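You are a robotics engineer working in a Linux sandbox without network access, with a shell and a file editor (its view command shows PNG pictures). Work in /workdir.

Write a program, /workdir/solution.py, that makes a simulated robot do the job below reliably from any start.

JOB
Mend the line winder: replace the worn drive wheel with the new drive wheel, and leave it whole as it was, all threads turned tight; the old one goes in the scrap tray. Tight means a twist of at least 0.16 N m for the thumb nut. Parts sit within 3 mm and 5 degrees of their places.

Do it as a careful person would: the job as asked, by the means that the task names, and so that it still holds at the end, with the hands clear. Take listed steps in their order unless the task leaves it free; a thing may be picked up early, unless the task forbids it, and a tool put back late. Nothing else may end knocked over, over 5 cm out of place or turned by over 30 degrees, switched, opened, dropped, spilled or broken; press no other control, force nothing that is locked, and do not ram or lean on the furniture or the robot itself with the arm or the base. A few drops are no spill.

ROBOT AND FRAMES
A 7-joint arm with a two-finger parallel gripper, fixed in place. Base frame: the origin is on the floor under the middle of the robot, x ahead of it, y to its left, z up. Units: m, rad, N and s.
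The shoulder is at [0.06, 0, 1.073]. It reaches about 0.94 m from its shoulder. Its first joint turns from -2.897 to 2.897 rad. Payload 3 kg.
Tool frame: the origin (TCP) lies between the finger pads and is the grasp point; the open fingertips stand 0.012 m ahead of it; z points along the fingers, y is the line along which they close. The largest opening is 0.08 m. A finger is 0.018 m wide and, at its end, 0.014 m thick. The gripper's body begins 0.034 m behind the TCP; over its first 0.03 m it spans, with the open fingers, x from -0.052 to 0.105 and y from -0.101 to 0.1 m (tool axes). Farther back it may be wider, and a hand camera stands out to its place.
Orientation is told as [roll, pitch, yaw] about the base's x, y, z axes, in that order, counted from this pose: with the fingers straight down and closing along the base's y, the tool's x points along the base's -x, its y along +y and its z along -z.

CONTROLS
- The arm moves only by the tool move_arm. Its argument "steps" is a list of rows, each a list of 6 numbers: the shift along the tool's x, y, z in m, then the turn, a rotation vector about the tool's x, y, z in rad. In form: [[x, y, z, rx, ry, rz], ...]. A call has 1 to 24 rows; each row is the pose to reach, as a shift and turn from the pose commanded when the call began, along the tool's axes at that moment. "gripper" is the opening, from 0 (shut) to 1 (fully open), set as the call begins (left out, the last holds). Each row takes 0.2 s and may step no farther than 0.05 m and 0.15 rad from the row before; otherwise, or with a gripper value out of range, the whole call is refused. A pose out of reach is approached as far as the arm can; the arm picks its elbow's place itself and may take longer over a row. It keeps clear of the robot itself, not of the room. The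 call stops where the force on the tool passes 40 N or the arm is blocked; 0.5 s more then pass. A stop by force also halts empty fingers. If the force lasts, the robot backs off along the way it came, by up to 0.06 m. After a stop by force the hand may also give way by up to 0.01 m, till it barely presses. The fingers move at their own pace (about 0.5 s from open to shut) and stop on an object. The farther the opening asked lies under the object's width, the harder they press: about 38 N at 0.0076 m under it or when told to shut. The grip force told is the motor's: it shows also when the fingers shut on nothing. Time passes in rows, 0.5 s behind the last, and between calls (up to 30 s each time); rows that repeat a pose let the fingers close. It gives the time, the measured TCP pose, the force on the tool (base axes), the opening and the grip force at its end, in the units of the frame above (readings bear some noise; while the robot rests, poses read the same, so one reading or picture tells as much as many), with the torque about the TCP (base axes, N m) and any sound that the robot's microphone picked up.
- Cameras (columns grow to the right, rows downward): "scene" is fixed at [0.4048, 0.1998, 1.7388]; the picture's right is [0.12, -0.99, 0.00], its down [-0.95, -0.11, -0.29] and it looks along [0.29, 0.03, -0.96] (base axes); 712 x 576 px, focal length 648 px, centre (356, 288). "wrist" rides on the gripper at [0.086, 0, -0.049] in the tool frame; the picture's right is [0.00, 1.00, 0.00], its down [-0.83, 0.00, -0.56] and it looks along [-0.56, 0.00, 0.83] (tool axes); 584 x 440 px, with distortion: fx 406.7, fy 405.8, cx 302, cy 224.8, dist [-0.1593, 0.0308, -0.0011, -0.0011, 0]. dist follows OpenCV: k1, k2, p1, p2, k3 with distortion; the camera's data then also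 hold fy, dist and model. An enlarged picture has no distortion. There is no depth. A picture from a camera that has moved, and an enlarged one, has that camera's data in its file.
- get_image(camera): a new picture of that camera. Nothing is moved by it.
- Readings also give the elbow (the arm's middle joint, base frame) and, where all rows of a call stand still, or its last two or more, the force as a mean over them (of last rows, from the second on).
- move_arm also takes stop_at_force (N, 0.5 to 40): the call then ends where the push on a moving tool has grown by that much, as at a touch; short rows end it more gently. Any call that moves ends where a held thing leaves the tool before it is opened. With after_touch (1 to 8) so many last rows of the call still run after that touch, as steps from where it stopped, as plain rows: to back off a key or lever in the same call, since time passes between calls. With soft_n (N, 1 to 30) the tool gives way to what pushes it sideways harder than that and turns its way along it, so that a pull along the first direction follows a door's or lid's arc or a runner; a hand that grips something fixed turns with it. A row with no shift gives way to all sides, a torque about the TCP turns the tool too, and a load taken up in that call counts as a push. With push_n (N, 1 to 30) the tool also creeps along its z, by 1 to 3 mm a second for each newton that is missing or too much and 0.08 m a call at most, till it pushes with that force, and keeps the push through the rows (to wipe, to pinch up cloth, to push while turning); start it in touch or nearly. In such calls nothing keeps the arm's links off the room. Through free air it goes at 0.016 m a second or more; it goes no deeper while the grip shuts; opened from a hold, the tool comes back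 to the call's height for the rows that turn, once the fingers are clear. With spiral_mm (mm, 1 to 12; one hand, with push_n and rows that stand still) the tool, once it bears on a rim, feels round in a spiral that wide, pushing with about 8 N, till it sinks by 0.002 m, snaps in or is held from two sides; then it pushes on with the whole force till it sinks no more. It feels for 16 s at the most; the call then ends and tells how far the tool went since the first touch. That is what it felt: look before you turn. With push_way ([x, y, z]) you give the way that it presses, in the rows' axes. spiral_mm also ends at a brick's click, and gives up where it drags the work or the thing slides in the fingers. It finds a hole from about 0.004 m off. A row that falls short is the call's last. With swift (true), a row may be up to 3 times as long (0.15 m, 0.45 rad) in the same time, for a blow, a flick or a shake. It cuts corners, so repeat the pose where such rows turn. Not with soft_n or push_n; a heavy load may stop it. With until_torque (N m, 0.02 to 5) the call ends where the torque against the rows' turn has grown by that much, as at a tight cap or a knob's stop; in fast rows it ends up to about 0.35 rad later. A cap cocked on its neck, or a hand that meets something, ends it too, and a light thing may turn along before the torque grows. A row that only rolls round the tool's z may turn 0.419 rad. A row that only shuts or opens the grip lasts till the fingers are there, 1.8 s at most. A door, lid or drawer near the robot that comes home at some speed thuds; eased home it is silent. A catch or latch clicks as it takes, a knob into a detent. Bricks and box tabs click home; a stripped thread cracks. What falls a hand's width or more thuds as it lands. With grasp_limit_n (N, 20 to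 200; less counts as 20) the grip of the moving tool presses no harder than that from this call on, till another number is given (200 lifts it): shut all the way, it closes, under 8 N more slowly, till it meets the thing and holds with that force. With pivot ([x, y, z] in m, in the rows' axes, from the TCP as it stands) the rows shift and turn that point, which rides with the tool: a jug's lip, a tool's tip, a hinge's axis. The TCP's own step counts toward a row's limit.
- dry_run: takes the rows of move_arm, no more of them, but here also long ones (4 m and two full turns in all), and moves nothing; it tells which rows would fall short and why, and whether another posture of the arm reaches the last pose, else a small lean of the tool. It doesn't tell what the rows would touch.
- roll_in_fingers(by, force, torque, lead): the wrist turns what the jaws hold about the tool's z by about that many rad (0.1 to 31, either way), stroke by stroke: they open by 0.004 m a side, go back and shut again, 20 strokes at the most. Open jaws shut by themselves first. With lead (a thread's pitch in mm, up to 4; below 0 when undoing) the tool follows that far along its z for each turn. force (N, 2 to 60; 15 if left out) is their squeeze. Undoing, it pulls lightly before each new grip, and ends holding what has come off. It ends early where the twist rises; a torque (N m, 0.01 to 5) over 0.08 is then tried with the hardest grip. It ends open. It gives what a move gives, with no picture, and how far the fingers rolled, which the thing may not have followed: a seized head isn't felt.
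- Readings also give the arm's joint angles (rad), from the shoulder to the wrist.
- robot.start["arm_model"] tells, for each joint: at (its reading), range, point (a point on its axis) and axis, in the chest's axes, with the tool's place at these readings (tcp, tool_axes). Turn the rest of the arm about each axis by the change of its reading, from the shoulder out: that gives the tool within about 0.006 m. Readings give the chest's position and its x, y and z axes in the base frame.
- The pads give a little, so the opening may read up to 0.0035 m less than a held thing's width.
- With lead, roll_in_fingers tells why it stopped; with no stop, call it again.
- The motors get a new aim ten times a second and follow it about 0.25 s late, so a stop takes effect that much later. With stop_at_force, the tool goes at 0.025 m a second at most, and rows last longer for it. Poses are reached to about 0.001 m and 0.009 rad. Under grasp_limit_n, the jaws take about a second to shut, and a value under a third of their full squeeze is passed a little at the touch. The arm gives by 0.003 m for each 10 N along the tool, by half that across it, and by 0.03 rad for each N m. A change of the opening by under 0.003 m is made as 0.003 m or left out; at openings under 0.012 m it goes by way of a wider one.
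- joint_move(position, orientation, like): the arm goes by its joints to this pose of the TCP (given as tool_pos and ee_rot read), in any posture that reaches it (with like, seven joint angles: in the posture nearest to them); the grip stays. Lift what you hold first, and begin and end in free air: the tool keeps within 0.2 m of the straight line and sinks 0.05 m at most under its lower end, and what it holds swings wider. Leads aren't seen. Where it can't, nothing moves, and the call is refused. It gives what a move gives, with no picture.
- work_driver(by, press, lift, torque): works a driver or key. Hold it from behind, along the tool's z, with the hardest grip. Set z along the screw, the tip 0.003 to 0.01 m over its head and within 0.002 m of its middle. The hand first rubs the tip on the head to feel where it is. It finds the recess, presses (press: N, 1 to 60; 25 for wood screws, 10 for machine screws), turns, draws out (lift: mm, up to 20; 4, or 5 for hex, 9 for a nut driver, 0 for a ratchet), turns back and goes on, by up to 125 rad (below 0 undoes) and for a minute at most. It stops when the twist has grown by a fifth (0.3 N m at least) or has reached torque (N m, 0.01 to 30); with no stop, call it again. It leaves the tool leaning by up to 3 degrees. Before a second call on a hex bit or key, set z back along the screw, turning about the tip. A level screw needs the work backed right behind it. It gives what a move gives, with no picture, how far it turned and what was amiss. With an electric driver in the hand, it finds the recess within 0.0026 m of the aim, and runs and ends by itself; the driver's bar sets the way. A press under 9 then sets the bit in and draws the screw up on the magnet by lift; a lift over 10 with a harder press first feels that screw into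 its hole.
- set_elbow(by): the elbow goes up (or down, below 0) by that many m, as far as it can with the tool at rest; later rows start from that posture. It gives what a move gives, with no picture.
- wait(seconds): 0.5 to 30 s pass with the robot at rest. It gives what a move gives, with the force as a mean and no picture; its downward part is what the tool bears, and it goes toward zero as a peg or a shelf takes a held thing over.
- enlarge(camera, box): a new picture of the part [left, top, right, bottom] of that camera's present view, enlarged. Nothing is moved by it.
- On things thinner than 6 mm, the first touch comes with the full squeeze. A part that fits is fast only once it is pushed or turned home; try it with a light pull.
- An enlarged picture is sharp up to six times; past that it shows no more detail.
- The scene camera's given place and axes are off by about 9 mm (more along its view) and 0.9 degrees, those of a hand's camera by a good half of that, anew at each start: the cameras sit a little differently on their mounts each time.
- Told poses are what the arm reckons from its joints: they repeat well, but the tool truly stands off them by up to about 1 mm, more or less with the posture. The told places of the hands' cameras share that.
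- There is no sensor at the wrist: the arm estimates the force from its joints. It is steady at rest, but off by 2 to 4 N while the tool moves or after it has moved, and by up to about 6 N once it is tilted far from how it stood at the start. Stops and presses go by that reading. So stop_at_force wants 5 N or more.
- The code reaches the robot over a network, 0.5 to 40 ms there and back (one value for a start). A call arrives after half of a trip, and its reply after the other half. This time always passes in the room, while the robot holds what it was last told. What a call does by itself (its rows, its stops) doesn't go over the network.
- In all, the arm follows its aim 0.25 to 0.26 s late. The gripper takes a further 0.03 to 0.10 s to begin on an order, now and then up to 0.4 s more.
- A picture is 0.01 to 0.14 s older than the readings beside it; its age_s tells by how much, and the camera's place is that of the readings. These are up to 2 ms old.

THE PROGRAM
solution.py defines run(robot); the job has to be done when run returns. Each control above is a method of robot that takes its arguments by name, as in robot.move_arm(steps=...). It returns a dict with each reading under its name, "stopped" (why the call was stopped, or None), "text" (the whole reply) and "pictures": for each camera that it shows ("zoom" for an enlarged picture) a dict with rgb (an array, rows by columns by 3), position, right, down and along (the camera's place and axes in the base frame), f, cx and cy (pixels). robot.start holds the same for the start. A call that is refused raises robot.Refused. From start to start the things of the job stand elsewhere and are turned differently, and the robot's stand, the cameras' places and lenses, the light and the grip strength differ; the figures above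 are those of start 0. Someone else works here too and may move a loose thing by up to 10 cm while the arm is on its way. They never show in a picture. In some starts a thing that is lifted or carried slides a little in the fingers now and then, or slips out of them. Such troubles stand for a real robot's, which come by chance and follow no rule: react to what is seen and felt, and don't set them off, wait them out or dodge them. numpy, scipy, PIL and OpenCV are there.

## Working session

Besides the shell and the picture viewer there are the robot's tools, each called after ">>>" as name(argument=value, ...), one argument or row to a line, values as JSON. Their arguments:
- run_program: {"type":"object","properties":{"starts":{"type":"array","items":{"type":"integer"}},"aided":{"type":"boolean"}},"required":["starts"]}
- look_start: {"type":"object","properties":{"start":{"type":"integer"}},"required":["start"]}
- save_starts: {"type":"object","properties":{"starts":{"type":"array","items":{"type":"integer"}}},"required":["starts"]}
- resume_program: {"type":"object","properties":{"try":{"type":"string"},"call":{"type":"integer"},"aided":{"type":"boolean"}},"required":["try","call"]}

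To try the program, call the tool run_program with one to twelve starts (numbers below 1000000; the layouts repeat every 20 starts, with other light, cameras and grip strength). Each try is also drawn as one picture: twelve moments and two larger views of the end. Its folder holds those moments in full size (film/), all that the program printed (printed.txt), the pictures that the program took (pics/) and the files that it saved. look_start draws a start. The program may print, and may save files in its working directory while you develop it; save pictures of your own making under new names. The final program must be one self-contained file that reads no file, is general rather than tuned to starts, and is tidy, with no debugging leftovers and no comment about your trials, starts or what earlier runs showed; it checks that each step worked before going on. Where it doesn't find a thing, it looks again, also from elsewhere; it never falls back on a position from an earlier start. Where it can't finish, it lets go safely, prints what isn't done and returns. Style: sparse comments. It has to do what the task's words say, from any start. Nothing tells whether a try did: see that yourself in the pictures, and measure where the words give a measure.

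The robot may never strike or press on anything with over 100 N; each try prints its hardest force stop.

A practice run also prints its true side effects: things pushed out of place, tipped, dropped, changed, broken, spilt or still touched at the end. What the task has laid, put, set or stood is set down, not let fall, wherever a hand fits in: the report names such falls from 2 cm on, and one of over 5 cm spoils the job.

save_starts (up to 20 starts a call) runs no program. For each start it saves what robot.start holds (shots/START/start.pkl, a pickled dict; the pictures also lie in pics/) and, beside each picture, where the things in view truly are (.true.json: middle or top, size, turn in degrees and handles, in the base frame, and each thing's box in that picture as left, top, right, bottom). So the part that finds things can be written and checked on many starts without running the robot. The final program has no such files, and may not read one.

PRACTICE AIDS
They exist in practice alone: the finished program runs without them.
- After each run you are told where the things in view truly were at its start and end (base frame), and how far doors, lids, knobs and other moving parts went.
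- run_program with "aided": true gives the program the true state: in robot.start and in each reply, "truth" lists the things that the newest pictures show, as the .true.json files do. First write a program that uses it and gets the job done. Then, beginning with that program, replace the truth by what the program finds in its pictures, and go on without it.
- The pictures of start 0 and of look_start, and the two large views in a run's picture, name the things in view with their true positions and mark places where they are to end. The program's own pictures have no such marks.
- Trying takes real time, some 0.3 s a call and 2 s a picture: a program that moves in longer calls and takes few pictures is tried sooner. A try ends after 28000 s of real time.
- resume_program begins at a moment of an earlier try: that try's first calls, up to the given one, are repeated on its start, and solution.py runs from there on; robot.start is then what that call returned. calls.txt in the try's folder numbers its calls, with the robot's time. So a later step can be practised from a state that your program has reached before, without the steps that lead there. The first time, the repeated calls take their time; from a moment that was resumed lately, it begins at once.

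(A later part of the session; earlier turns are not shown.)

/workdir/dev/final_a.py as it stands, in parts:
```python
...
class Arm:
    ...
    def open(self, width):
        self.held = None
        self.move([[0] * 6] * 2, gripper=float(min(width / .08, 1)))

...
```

>>> run_program(
  starts=[312,313,314,315,316,317,318,319,320,321,322,323],
)

```text
start 312: the program ran to its end; ended at 739 s after 277 calls; force stops 0; side effects: none; picture: runs/028_start312/film.png
truly, at the start (base frame, m): new drive wheel middle [0.687, 0.102, 0.753], turned -167.0 degrees; wound spool middle [0.739, 0.23, 0.821], turned -45.0 degrees; clamp disc middle [0.739, 0.23, 0.852], turned -45.0 degrees; thumb nut middle [0.739, 0.23, 0.865], turned -45.0 degrees; worn drive wheel middle [0.739, 0.23, 0.783], turned -45.0 degrees; scrap top [0.502, 0.424, 0.744], turned -45.0 degrees
truly, at the end (base frame, m): new drive wheel middle [0.739, 0.23, 0.783], turned -39.0 degrees; wound spool middle [0.738, 0.23, 0.821], turned -39.0 degrees; clamp disc middle [0.739, 0.229, 0.852], turned -33.0 degrees; thumb nut middle [0.739, 0.23, 0.865], turned -103.0 degrees; worn drive wheel middle [0.502, 0.426, 0.757], turned -63.0 degrees; scrap top [0.502, 0.424, 0.744], turned -45.0 degrees; leaflet middle [0.838, 0.572, 0.873], turned -64.0 degrees; scrap tray middle [0.502, 0.424, 0.752], turned -45.0 degrees
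Trying again: the thumb nut slipped from the fingers.
The line winder is mended.

start 313: the program ran to its end; ended at 778 s after 271 calls; force stops 0; side effects: none; picture: runs/028_start313/film.png
truly, at the start (base frame, m): new drive wheel middle [0.858, 0.21, 0.753], turned -130.0 degrees; wound spool middle [0.739, 0.23, 0.821], turned -45.0 degrees; clamp disc middle [0.739, 0.23, 0.852], turned -45.0 degrees; thumb nut middle [0.739, 0.23, 0.865], turned -45.0 degrees; worn drive wheel middle [0.739, 0.23, 0.783], turned -45.0 degrees; scrap top [0.502, 0.424, 0.744], turned -45.0 degrees; scrap tray middle [0.502, 0.424, 0.752], turned -45.0 degrees
truly, at the end (base frame, m): new drive wheel middle [0.739, 0.229, 0.783], turned -155.0 degrees; wound spool middle [0.739, 0.23, 0.821], turned 31.0 degrees; clamp disc middle [0.739, 0.23, 0.852], turned -127.0 degrees; thumb nut middle [0.739, 0.23, 0.865], turned -128.0 degrees; worn drive wheel middle [0.503, 0.425, 0.757], turned -20.0 degrees; scrap top [0.502, 0.424, 0.744], turned -45.0 degrees; leaflet middle [0.903, 0.447, 0.873], turned -55.0 degrees; scrap tray middle [0.502, 0.424, 0.752], turned -45.0 degrees
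The line winder is mended.

start 314: the program ran to its end; ended at 698 s after 251 calls; force stops 0; side effects: none; picture: runs/028_start314/film.png
truly, at the start (base frame, m): new drive wheel middle [0.776, 0.028, 0.753], turned 34.0 degrees; wound spool middle [0.704, 0.194, 0.821], turned -45.0 degrees; clamp disc middle [0.704, 0.194, 0.852], turned -45.0 degrees; thumb nut middle [0.704, 0.194, 0.865], turned -45.0 degrees; worn drive wheel middle [0.704, 0.194, 0.783], turned -45.0 degrees; scrap top [0.467, 0.389, 0.744], turned -45.0 degrees
truly, at the end (base frame, m): new drive wheel middle [0.704, 0.195, 0.783], turned 59.0 degrees; wound spool middle [0.704, 0.195, 0.821], turned 101.0 degrees; clamp disc middle [0.703, 0.194, 0.852], turned -47.0 degrees; thumb nut middle [0.704, 0.194, 0.865], turned 145.0 degrees; worn drive wheel middle [0.466, 0.388, 0.757], turned -47.0 degrees; scrap top [0.467, 0.389, 0.744], turned -45.0 degrees; leaflet middle [0.807, 0.412, 0.873], turned -29.0 degrees; scrap tray middle [0.467, 0.389, 0.752], turned -45.0 degrees
The line winder is mended.

start 315: the program ran to its end; ended at 676 s after 236 calls; force stops 0; side effects: none; picture: runs/028_start315/film.png
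truly, at the start (base frame, m): new drive wheel middle [0.751, -0.02, 0.753], turned 119.0 degrees; wound spool middle [0.81, 0.088, 0.821], turned -45.0 degrees; clamp disc middle [0.81, 0.088, 0.852], turned -45.0 degrees; thumb nut middle [0.81, 0.088, 0.865], turned -45.0 degrees; worn drive wheel middle [0.81, 0.088, 0.783], turned -45.0 degrees; scrap top [0.573, 0.283, 0.744], turned -45.0 degrees; scrap tray middle [0.573, 0.283, 0.752], turned -45.0 degrees
truly, at the end (base frame, m): new drive wheel middle [0.809, 0.089, 0.783], turned 137.0 degrees; wound spool middle [0.81, 0.088, 0.821], turned 21.0 degrees; clamp disc middle [0.81, 0.088, 0.852], turned -121.0 degrees; thumb nut middle [0.81, 0.088, 0.865], turned -47.0 degrees; worn drive wheel middle [0.572, 0.282, 0.757], turned -20.0 degrees; scrap top [0.573, 0.283, 0.744], turned -45.0 degrees; leaflet middle [0.865, 0.343, 0.873], turned -53.0 degrees; scrap tray middle [0.573, 0.283, 0.752], turned -45.0 degrees
The line winder is mended.

start 316: the program ran to its end; ended at 707 s after 243 calls; force stops 0; side effects: none; picture: runs/028_start316/film.png
truly, at the start (base frame, m): new drive wheel middle [0.711, 0.045, 0.753], turned -102.0 degrees; wound spool middle [0.845, 0.124, 0.821], turned -45.0 degrees; clamp disc middle [0.845, 0.124, 0.852], turned -45.0 degrees; thumb nut middle [0.845, 0.124, 0.865], turned -45.0 degrees; worn drive wheel middle [0.845, 0.124, 0.783], turned -45.0 degrees; scrap top [0.608, 0.318, 0.744], turned -45.0 degrees
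truly, at the end (base frame, m): new drive wheel middle [0.845, 0.123, 0.783], turned -47.0 degrees; wound spool middle [0.845, 0.123, 0.821], turned -2.0 degrees; clamp disc middle [0.845, 0.124, 0.852], turned -75.0 degrees; thumb nut middle [0.845, 0.124, 0.865], turned -54.0 degrees; leaflet middle [1.042, 0.206, 0.873], turned -54.0 degrees; scrap tray middle [0.608, 0.318, 0.752], turned -45.0 degrees
The line winder is mended.

start 317: the program ran to its end; ended at 754 s after 251 calls; force stops 0; side effects: none; picture: runs/028_start317/film.png
truly, at the start (base frame, m): new drive wheel middle [0.684, 0.12, 0.753], turned 175.0 degrees; wound spool middle [0.704, 0.265, 0.821], turned -45.0 degrees; clamp disc middle [0.704, 0.265, 0.852], turned -45.0 degrees; thumb nut middle [0.704, 0.265, 0.865], turned -45.0 degrees; worn drive wheel middle [0.704, 0.265, 0.783], turned -45.0 degrees; scrap top [0.467, 0.46, 0.744], turned -45.0 degrees; scrap tray middle [0.467, 0.46, 0.752], turned -45.0 degrees
truly, at the end (base frame, m): new drive wheel middle [0.704, 0.265, 0.783], turned -31.0 degrees; wound spool middle [0.703, 0.266, 0.821], turned -38.0 degrees; clamp disc middle [0.703, 0.266, 0.852], turned -35.0 degrees; thumb nut middle [0.704, 0.265, 0.865], turned -77.0 degrees; worn drive wheel middle [0.466, 0.46, 0.757], turned -65.0 degrees; scrap top [0.467, 0.46, 0.744], turned -45.0 degrees; leaflet middle [0.806, 0.471, 0.873], turned -33.0 degrees; scrap tray middle [0.467, 0.46, 0.752], turned -45.0 degrees
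The line winder is mended.

start 318: the program ran to its end; ended at 740 s after 273 calls; force stops 0; side effects: none; picture: runs/028_start318/film.png
truly, at the start (base frame, m): new drive wheel middle [0.664, -0.01, 0.753], turned 140.0 degrees; wound spool middle [0.704, 0.124, 0.821], turned -45.0 degrees; clamp disc middle [0.704, 0.124, 0.852], turned -45.0 degrees; thumb nut middle [0.704, 0.124, 0.865], turned -45.0 degrees; worn drive wheel middle [0.704, 0.124, 0.783], turned -45.0 degrees; scrap top [0.467, 0.318, 0.744], turned -45.0 degrees; scrap tray middle [0.467, 0.318, 0.752], turned -45.0 degrees
truly, at the end (base frame, m): new drive wheel middle [0.703, 0.124, 0.783], turned 138.0 degrees; wound spool middle [0.704, 0.123, 0.821], turned 122.0 degrees; clamp disc middle [0.704, 0.124, 0.852], turned -57.0 degrees; thumb nut middle [0.704, 0.124, 0.865], turned -28.0 degrees; worn drive wheel middle [0.467, 0.318, 0.757], turned -44.0 degrees; leaflet middle [0.773, 0.37, 0.873], turned -49.0 degrees; scrap tray middle [0.467, 0.318, 0.752], turned -45.0 degrees
truly, parts that move: brown mailer left inner wall turns from 90 (shut) to 0 (open) degrees: -0 at the start, -0 to -0 on the way, -0 at the end; brown mailer left wall top turns from 90 (shut) to 0 (open) degrees: -0 at the start, -0 to -0 on the way, -0 at the end; brown mailer left outer wall turns from 90 (shut) to 0 (open) degrees: -0 at the start, -0 to -0 on the way, -0 at the end; brown mailer left back ear turns from 90 (shut) to 0 (open) degrees: 0 at the start, 0 to 0 on the way, 0 at the end
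Trying again: the thumb nut slipped from the fingers.
The line winder is mended.

start 319: the program ran to its end; ended at 718 s after 246 calls; force stops 0; side effects: none; picture: runs/028_start319/film.png
truly, at the start (base frame, m): new drive wheel middle [0.907, 0.148, 0.753], turned 155.0 degrees; wound spool middle [0.81, 0.23, 0.821], turned -45.0 degrees; clamp disc middle [0.81, 0.23, 0.852], turned -45.0 degrees; thumb nut middle [0.81, 0.23, 0.865], turned -45.0 degrees; worn drive wheel middle [0.81, 0.23, 0.783], turned -45.0 degrees; scrap top [0.573, 0.424, 0.744], turned -45.0 degrees; scrap tray middle [0.573, 0.424, 0.752], turned -45.0 degrees
truly, at the end (base frame, m): new drive wheel middle [0.81, 0.23, 0.783], turned 104.0 degrees; wound spool middle [0.809, 0.23, 0.821], turned 115.0 degrees; clamp disc middle [0.81, 0.23, 0.852], turned -127.0 degrees; thumb nut middle [0.81, 0.23, 0.865], turned -10.0 degrees; worn drive wheel middle [0.573, 0.424, 0.757], turned -35.0 degrees; scrap top [0.573, 0.424, 0.744], turned -45.0 degrees; leaflet middle [0.992, 0.496, 0.873], turned -46.0 degrees; scrap tray middle [0.573, 0.424, 0.752], turned -45.0 degrees
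truly, parts that move: brown mailer left inner wall turns from 90 (shut) to 0 (open) degrees: -0 at the start, -0 to -0 on the way, -0 at the end; brown mailer left wall top turns from 90 (shut) to 0 (open) degrees: -0 at the start, -0 to -0 on the way, -0 at the end
The line winder is mended.

start 320: the program ran to its end; ended at 783 s after 299 calls; force stops 0; side effects: none; picture: runs/028_start320/film.png
truly, at the start (base frame, m): new drive wheel middle [0.895, 0.111, 0.753], turned -135.0 degrees; wound spool middle [0.739, 0.301, 0.821], turned -45.0 degrees; clamp disc middle [0.739, 0.301, 0.852], turned -45.0 degrees; thumb nut middle [0.739, 0.301, 0.865], turned -45.0 degrees; worn drive wheel middle [0.739, 0.301, 0.783], turned -45.0 degrees; scrap top [0.502, 0.495, 0.744], turned -45.0 degrees; scrap tray middle [0.502, 0.495, 0.752], turned -45.0 degrees
truly, at the end (base frame, m): new drive wheel middle [0.739, 0.301, 0.783], turned 33.0 degrees; wound spool middle [0.739, 0.301, 0.821], turned 2.0 degrees; clamp disc middle [0.739, 0.3, 0.852], turned -128.0 degrees; thumb nut middle [0.739, 0.301, 0.865], turned 176.0 degrees; worn drive wheel middle [0.503, 0.496, 0.757], turned -27.0 degrees; scrap top [0.502, 0.495, 0.744], turned -45.0 degrees; leaflet middle [0.877, 0.602, 0.873], turned -35.0 degrees; scrap tray middle [0.502, 0.495, 0.752], turned -45.0 degrees
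Trying again: the new drive wheel slipped from the fingers.
Trying again: the thumb nut slipped from the fingers.
The line winder is mended.

start 321: the program ran to its end; ended at 709 s after 250 calls; force stops 0; side effects: none; picture: runs/028_start321/film.png
truly, at the start (base frame, m): new drive wheel middle [0.825, 0.054, 0.753], turned 24.0 degrees; wound spool middle [0.704, 0.265, 0.821], turned -45.0 degrees; clamp disc middle [0.704, 0.265, 0.852], turned -45.0 degrees; thumb nut middle [0.704, 0.265, 0.865], turned -45.0 degrees; worn drive wheel middle [0.704, 0.265, 0.783], turned -45.0 degrees; scrap top [0.467, 0.46, 0.744], turned -45.0 degrees
truly, at the end (base frame, m): new drive wheel middle [0.703, 0.265, 0.783], turned -154.0 degrees; wound spool middle [0.703, 0.265, 0.821], turned 78.0 degrees; clamp disc middle [0.704, 0.265, 0.852], turned 3.0 degrees; thumb nut middle [0.704, 0.265, 0.865], turned 69.0 degrees; worn drive wheel middle [0.469, 0.455, 0.757], turned -70.0 degrees; scrap top [0.467, 0.46, 0.744], turned -45.0 degrees; leaflet middle [0.799, 0.429, 0.873], turned -44.0 degrees; scrap tray middle [0.467, 0.46, 0.752], turned -45.0 degrees
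truly, parts that move: brown mailer left inner wall turns from 90 (shut) to 0 (open) degrees: -0 at the start, -0 to -0 on the way, -0 at the end; brown mailer left wall top turns from 90 (shut) to 0 (open) degrees: -0 at the start, -0 to -0 on the way, -0 at the end; brown mailer left outer wall turns from 90 (shut) to 0 (open) degrees: -0 at the start, -0 to -0 on the way, -0 at the end; brown mailer left front ear turns from 90 (shut) to 0 (open) degrees: -0 at the start, -0 to -0 on the way, -0 at the end; brown mailer left back ear turns from 90 (shut) to 0 (open) degrees: 0 at the start, 0 to 0 on the way, 0 at the end; brown mailer left lid wing turns from 90 (shut) to 0 (open) degrees: 0 at the start, 0 to 0 on the way, 0 at the end
The line winder is mended.

start 322: the program ran to its end; ended at 697 s after 248 calls; force stops 0; side effects: none; picture: runs/028_start322/film.png
truly, at the start (base frame, m): new drive wheel middle [0.876, 0.099, 0.753], turned 3.0 degrees; wound spool middle [0.81, 0.23, 0.821], turned -45.0 degrees; clamp disc middle [0.81, 0.23, 0.852], turned -45.0 degrees; thumb nut middle [0.81, 0.23, 0.865], turned -45.0 degrees; worn drive wheel middle [0.81, 0.23, 0.783], turned -45.0 degrees; scrap top [0.573, 0.424, 0.744], turned -45.0 degrees
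truly, at the end (base frame, m): new drive wheel middle [0.809, 0.23, 0.783], turned -10.0 degrees; wound spool middle [0.81, 0.23, 0.821], turned 16.0 degrees; clamp disc middle [0.81, 0.23, 0.852], turned -100.0 degrees; thumb nut middle [0.81, 0.23, 0.865], turned -11.0 degrees; worn drive wheel middle [0.572, 0.426, 0.757], turned -70.0 degrees; scrap top [0.573, 0.424, 0.744], turned -45.0 degrees; leaflet middle [0.921, 0.492, 0.873], turned -51.0 degrees; scrap tray middle [0.573, 0.424, 0.752], turned -45.0 degrees
truly, parts that move: brown mailer left inner wall turns from 90 (shut) to 0 (open) degrees: -0 at the start, -0 to -0 on the way, -0 at the end; brown mailer left wall top turns from 90 (shut) to 0 (open) degrees: -0 at the start, -0 to -0 on the way, -0 at the end
The line winder is mended.

start 323: the program ran to its end; ended at 696 s after 248 calls; force stops 0; side effects: none; picture: runs/028_start323/film.png
truly, at the start (base frame, m): new drive wheel middle [0.477, 0.551, 0.753], turned -114.0 degrees; wound spool middle [0.315, 0.583, 0.821], turned -45.0 degrees; clamp disc middle [0.315, 0.583, 0.852], turned -45.0 degrees; thumb nut middle [0.315, 0.583, 0.865], turned -45.0 degrees; worn drive wheel middle [0.315, 0.583, 0.783], turned -45.0 degrees; scrap top [0.078, 0.778, 0.744], turned -45.0 degrees; card of kite line middle [0.566, 0.247, 0.748], turned 41.0 degrees
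truly, at the end (base frame, m): new drive wheel middle [0.314, 0.584, 0.783], turned -148.0 degrees; wound spool middle [0.314, 0.583, 0.821], turned 15.0 degrees; clamp disc middle [0.315, 0.583, 0.852], turned -105.0 degrees; thumb nut middle [0.315, 0.583, 0.865], turned -138.0 degrees; worn drive wheel middle [0.076, 0.776, 0.757], turned 10.0 degrees; scrap top [0.078, 0.778, 0.744], turned -45.0 degrees; leaflet middle [0.35, 0.854, 0.873], turned -39.0 degrees; scrap tray middle [0.078, 0.778, 0.752], turned -45.0 degrees
truly, parts that move: brown mailer left inner wall turns from 90 (shut) to 0 (open) degrees: -0 at the start, -0 to -0 on the way, -0 at the end; brown mailer left wall top turns from 90 (shut) to 0 (open) degrees: -0 at the start, -0 to -0 on the way, -0 at the end
The line winder is mended.
```

```bash
cd /workdir; ls runs/027_start304/film
```

```text
00_0s.png
01_24s.png
02_39s.png
03_120s.png
04_240s.png
05_281s.png
06_314s.png
07_371s.png
08_413s.png
09_489s.png
10_597s.png
11_702s.png
```

```bash
cd /workdir && cmp solution.py dev/final_a.py && echo same && ls runs | tail -30 && ls runs/027_start304 runs/027_start304/film runs/027_start308/film runs/027_start309/film runs/028_start316/film
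```

```text
same
026_start272
026_start273
026_start274
026_start275
026_start277
026_start278
027_start300
027_start301
027_start302
027_start303
027_start304
027_start305
027_start306
027_start307
027_start308
027_start309
027_start310
027_start311
028_start312
028_start313
028_start314
028_start315
028_start316
028_start317
028_start318
028_start319
028_start320
028_start321
028_start322
028_start323
runs/027_start304:
calls.txt
film
film.png
pics
printed.txt
solution.py

runs/027_start304/film:
00_0s.png
01_24s.png
02_39s.png
03_120s.png
04_240s.png
05_281s.png
06_314s.png
07_371s.png
08_413s.png
09_489s.png
10_597s.png
11_702s.png

runs/027_start308/film:
00_0s.png
01_24s.png
02_39s.png
03_121s.png
04_252s.png
05_300s.png
06_336s.png
07_396s.png
08_463s.png
09_543s.png
10_643s.png
11_748s.png

runs/027_start309/film:
00_0s.png
01_24s.png
02_40s.png
03_122s.png
04_259s.png
05_288s.png
06_337s.png
07_376s.png
08_440s.png
09_516s.png
10_621s.png
11_732s.png

runs/028_start316/film:
00_0s.png
01_22s.png
02_33s.png
03_52s.png
04_201s.png
05_275s.png
06_309s.png
07_365s.png
08_407s.png
09_478s.png
10_583s.png
11_707s.png
```

View /workdir/runs/027_start304/film.png

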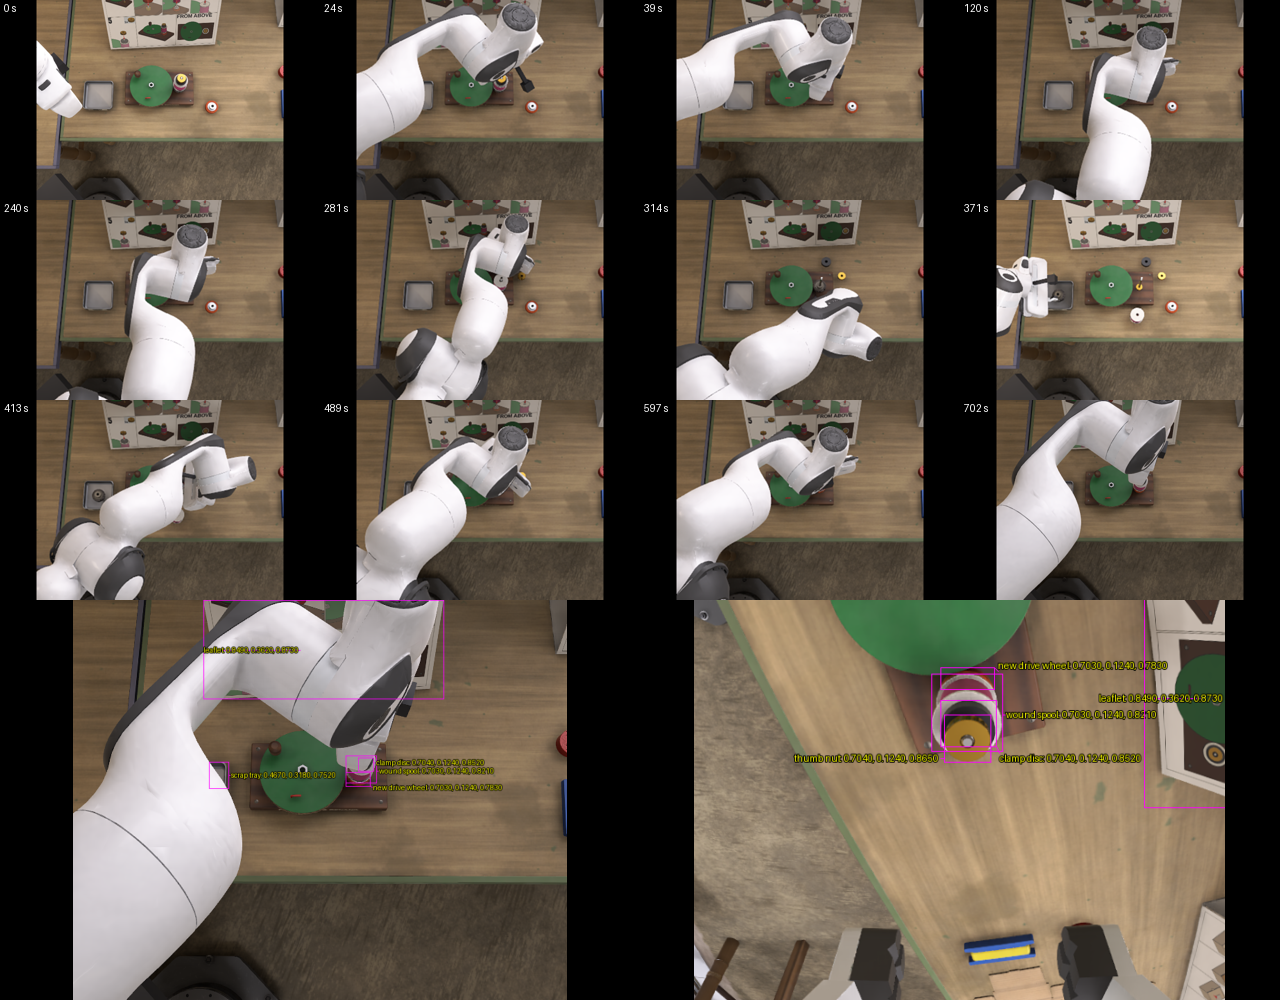

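```bash
cd /workdir && for d in 027_start304 027_start308 027_start309 028_start316; do echo == $d; cat runs/$d/printed.txt | tail -20; ls runs/$d/pics | tail -6; done
```

```text
== 027_start304
The line winder is mended.
261_wrist.json
261_wrist.png
276_wrist.json
276_wrist.png
279_wrist.json
279_wrist.png
== 027_start308
Trying again: the new drive wheel is not where it was.
Trying again: the wound spool does not go down the spindle.
The line winder is mended.
309_wrist.json
309_wrist.png
324_wrist.json
324_wrist.png
327_wrist.json
327_wrist.png
== 027_start309
Trying again: the new drive wheel slipped from the fingers.
The line winder is mended.
283_wrist.json
283_wrist.png
298_wrist.json
298_wrist.png
301_wrist.json
301_wrist.png
== 028_start316
The line winder is mended.
251_wrist.json
251_wrist.png
265_wrist.json
265_wrist.png
269_wrist.json
269_wrist.png
```

```bash
cd /workdir && python3 - <<'E'
from PIL import Image, ImageDraw
import glob
rows=[]
for d in ['027_start304','027_start308','027_start309','028_start316']:
    fs=sorted(glob.glob(f'runs/{d}/film/*.png'))[7:12]
    ims=[Image.open(f).convert('RGB') for f in fs]
    w=356;h=288
    row=Image.new('RGB',(w*5,h))
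    for i,(f,im) in enumerate(zip(fs,ims)):
        t=im.resize((w,h)); ImageDraw.Draw(t).text((3,3),d+' '+f.split('/')[-1],fill=(255,255,0)); row.paste(t,(i*w,0))
    rows.append(row)
o=Image.new('RGB',(rows[0].width,288*4))
for i,r in enumerate(rows): o.paste(r,(0,288*i))
o.save('dev/tray_check.png')
E
```

```text
(no output)
```

View /workdir/dev/tray_check.png

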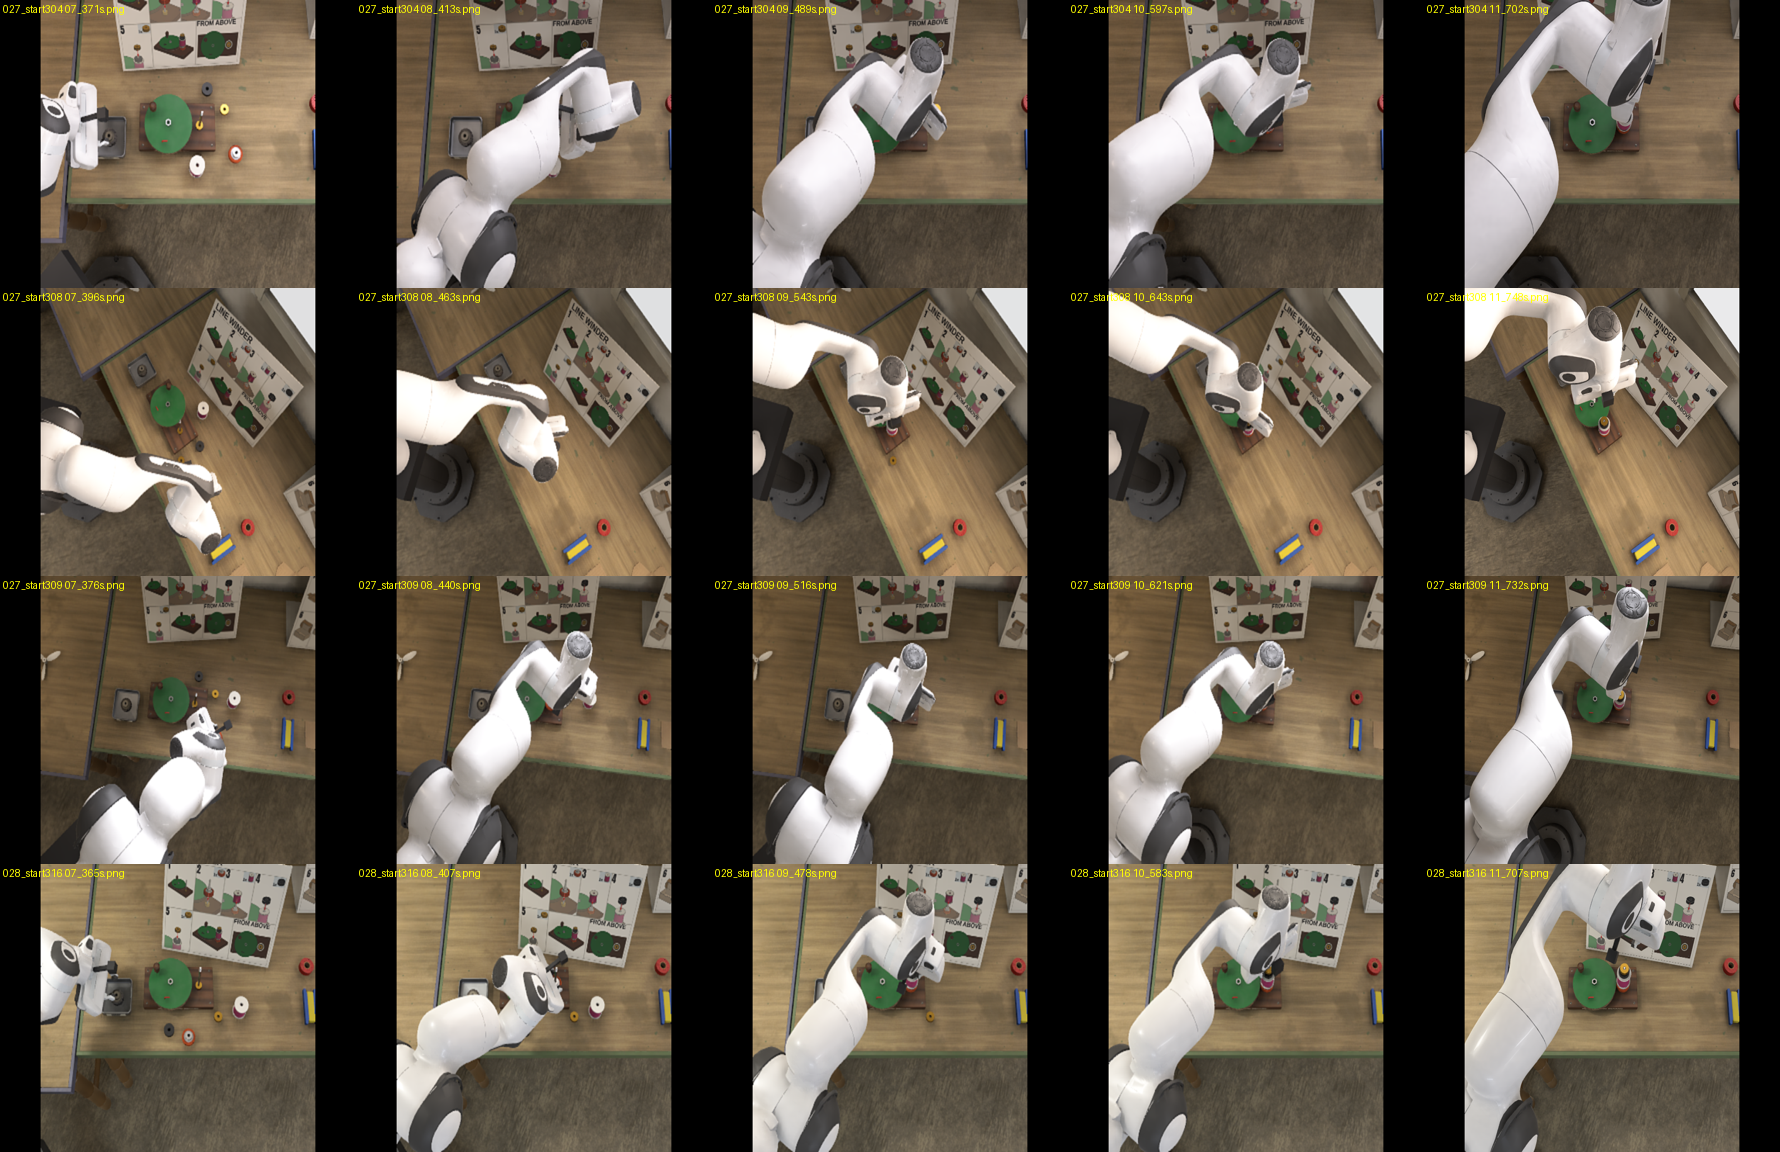

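```bash
cd /workdir && for d in runs/027_* runs/028_*; do cmp -s $d/solution.py solution.py && s=same || s=DIFF; echo "$d [$s]: $(tr '\n' '|' < $d/printed.txt)"; done; python3 -m py_compile solution.py && echo compiles; grep -nE "open\(|pickle|truth|imwrite|\.save\(" solution.py | head
```

```text
runs/027_start300 [same]: The line winder is mended.|
runs/027_start301 [same]: The line winder is mended.|
runs/027_start302 [same]: The line winder is mended.|
runs/027_start303 [same]: The line winder is mended.|
runs/027_start304 [same]: The line winder is mended.|
runs/027_start305 [same]: Trying again: the wound spool slipped from the fingers.|Giving up: the wound spool was not found. Not done: put the wound spool on, put the clamp disc on, turn the thumb nut tight.|
runs/027_start306 [same]: The line winder is mended.|
runs/027_start307 [same]: The line winder is mended.|
runs/027_start308 [same]: Trying again: the new drive wheel is not where it was.|Trying again: the wound spool does not go down the spindle.|The line winder is mended.|
runs/027_start309 [same]: Trying again: the new drive wheel slipped from the fingers.|The line winder is mended.|
runs/027_start310 [same]: The line winder is mended.|
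runs/027_start311 [same]: The line winder is mended.|
runs/028_start312 [same]: Trying again: the thumb nut slipped from the fingers.|The line winder is mended.|
runs/028_start313 [same]: The line winder is mended.|
runs/028_start314 [same]: The line winder is mended.|
runs/028_start315 [same]: The line winder is mended.|
runs/028_start316 [same]: The line winder is mended.|
runs/028_start317 [same]: The line winder is mended.|
runs/028_start318 [same]: Trying again: the thumb nut slipped from the fingers.|The line winder is mended.|
runs/028_start319 [same]: The line winder is mended.|
runs/028_start320 [same]: Trying again: the new drive wheel slipped from the fingers.|Trying again: the thumb nut slipped from the fingers.|The line winder is mended.|
runs/028_start321 [same]: The line winder is mended.|
runs/028_start322 [same]: The line winder is mended.|
runs/028_start323 [same]: The line winder is mended.|
compiles
620:            self.open(self.grip + .01)      # the empty fingers may have shut on the spindle
658:    def open(self, width):
1153:        arm.open(opening)
1161:            arm.open(opening)
1169:            arm.open(opening)
1187:        arm.open(arm.grip + FINGER_ROOM)
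```

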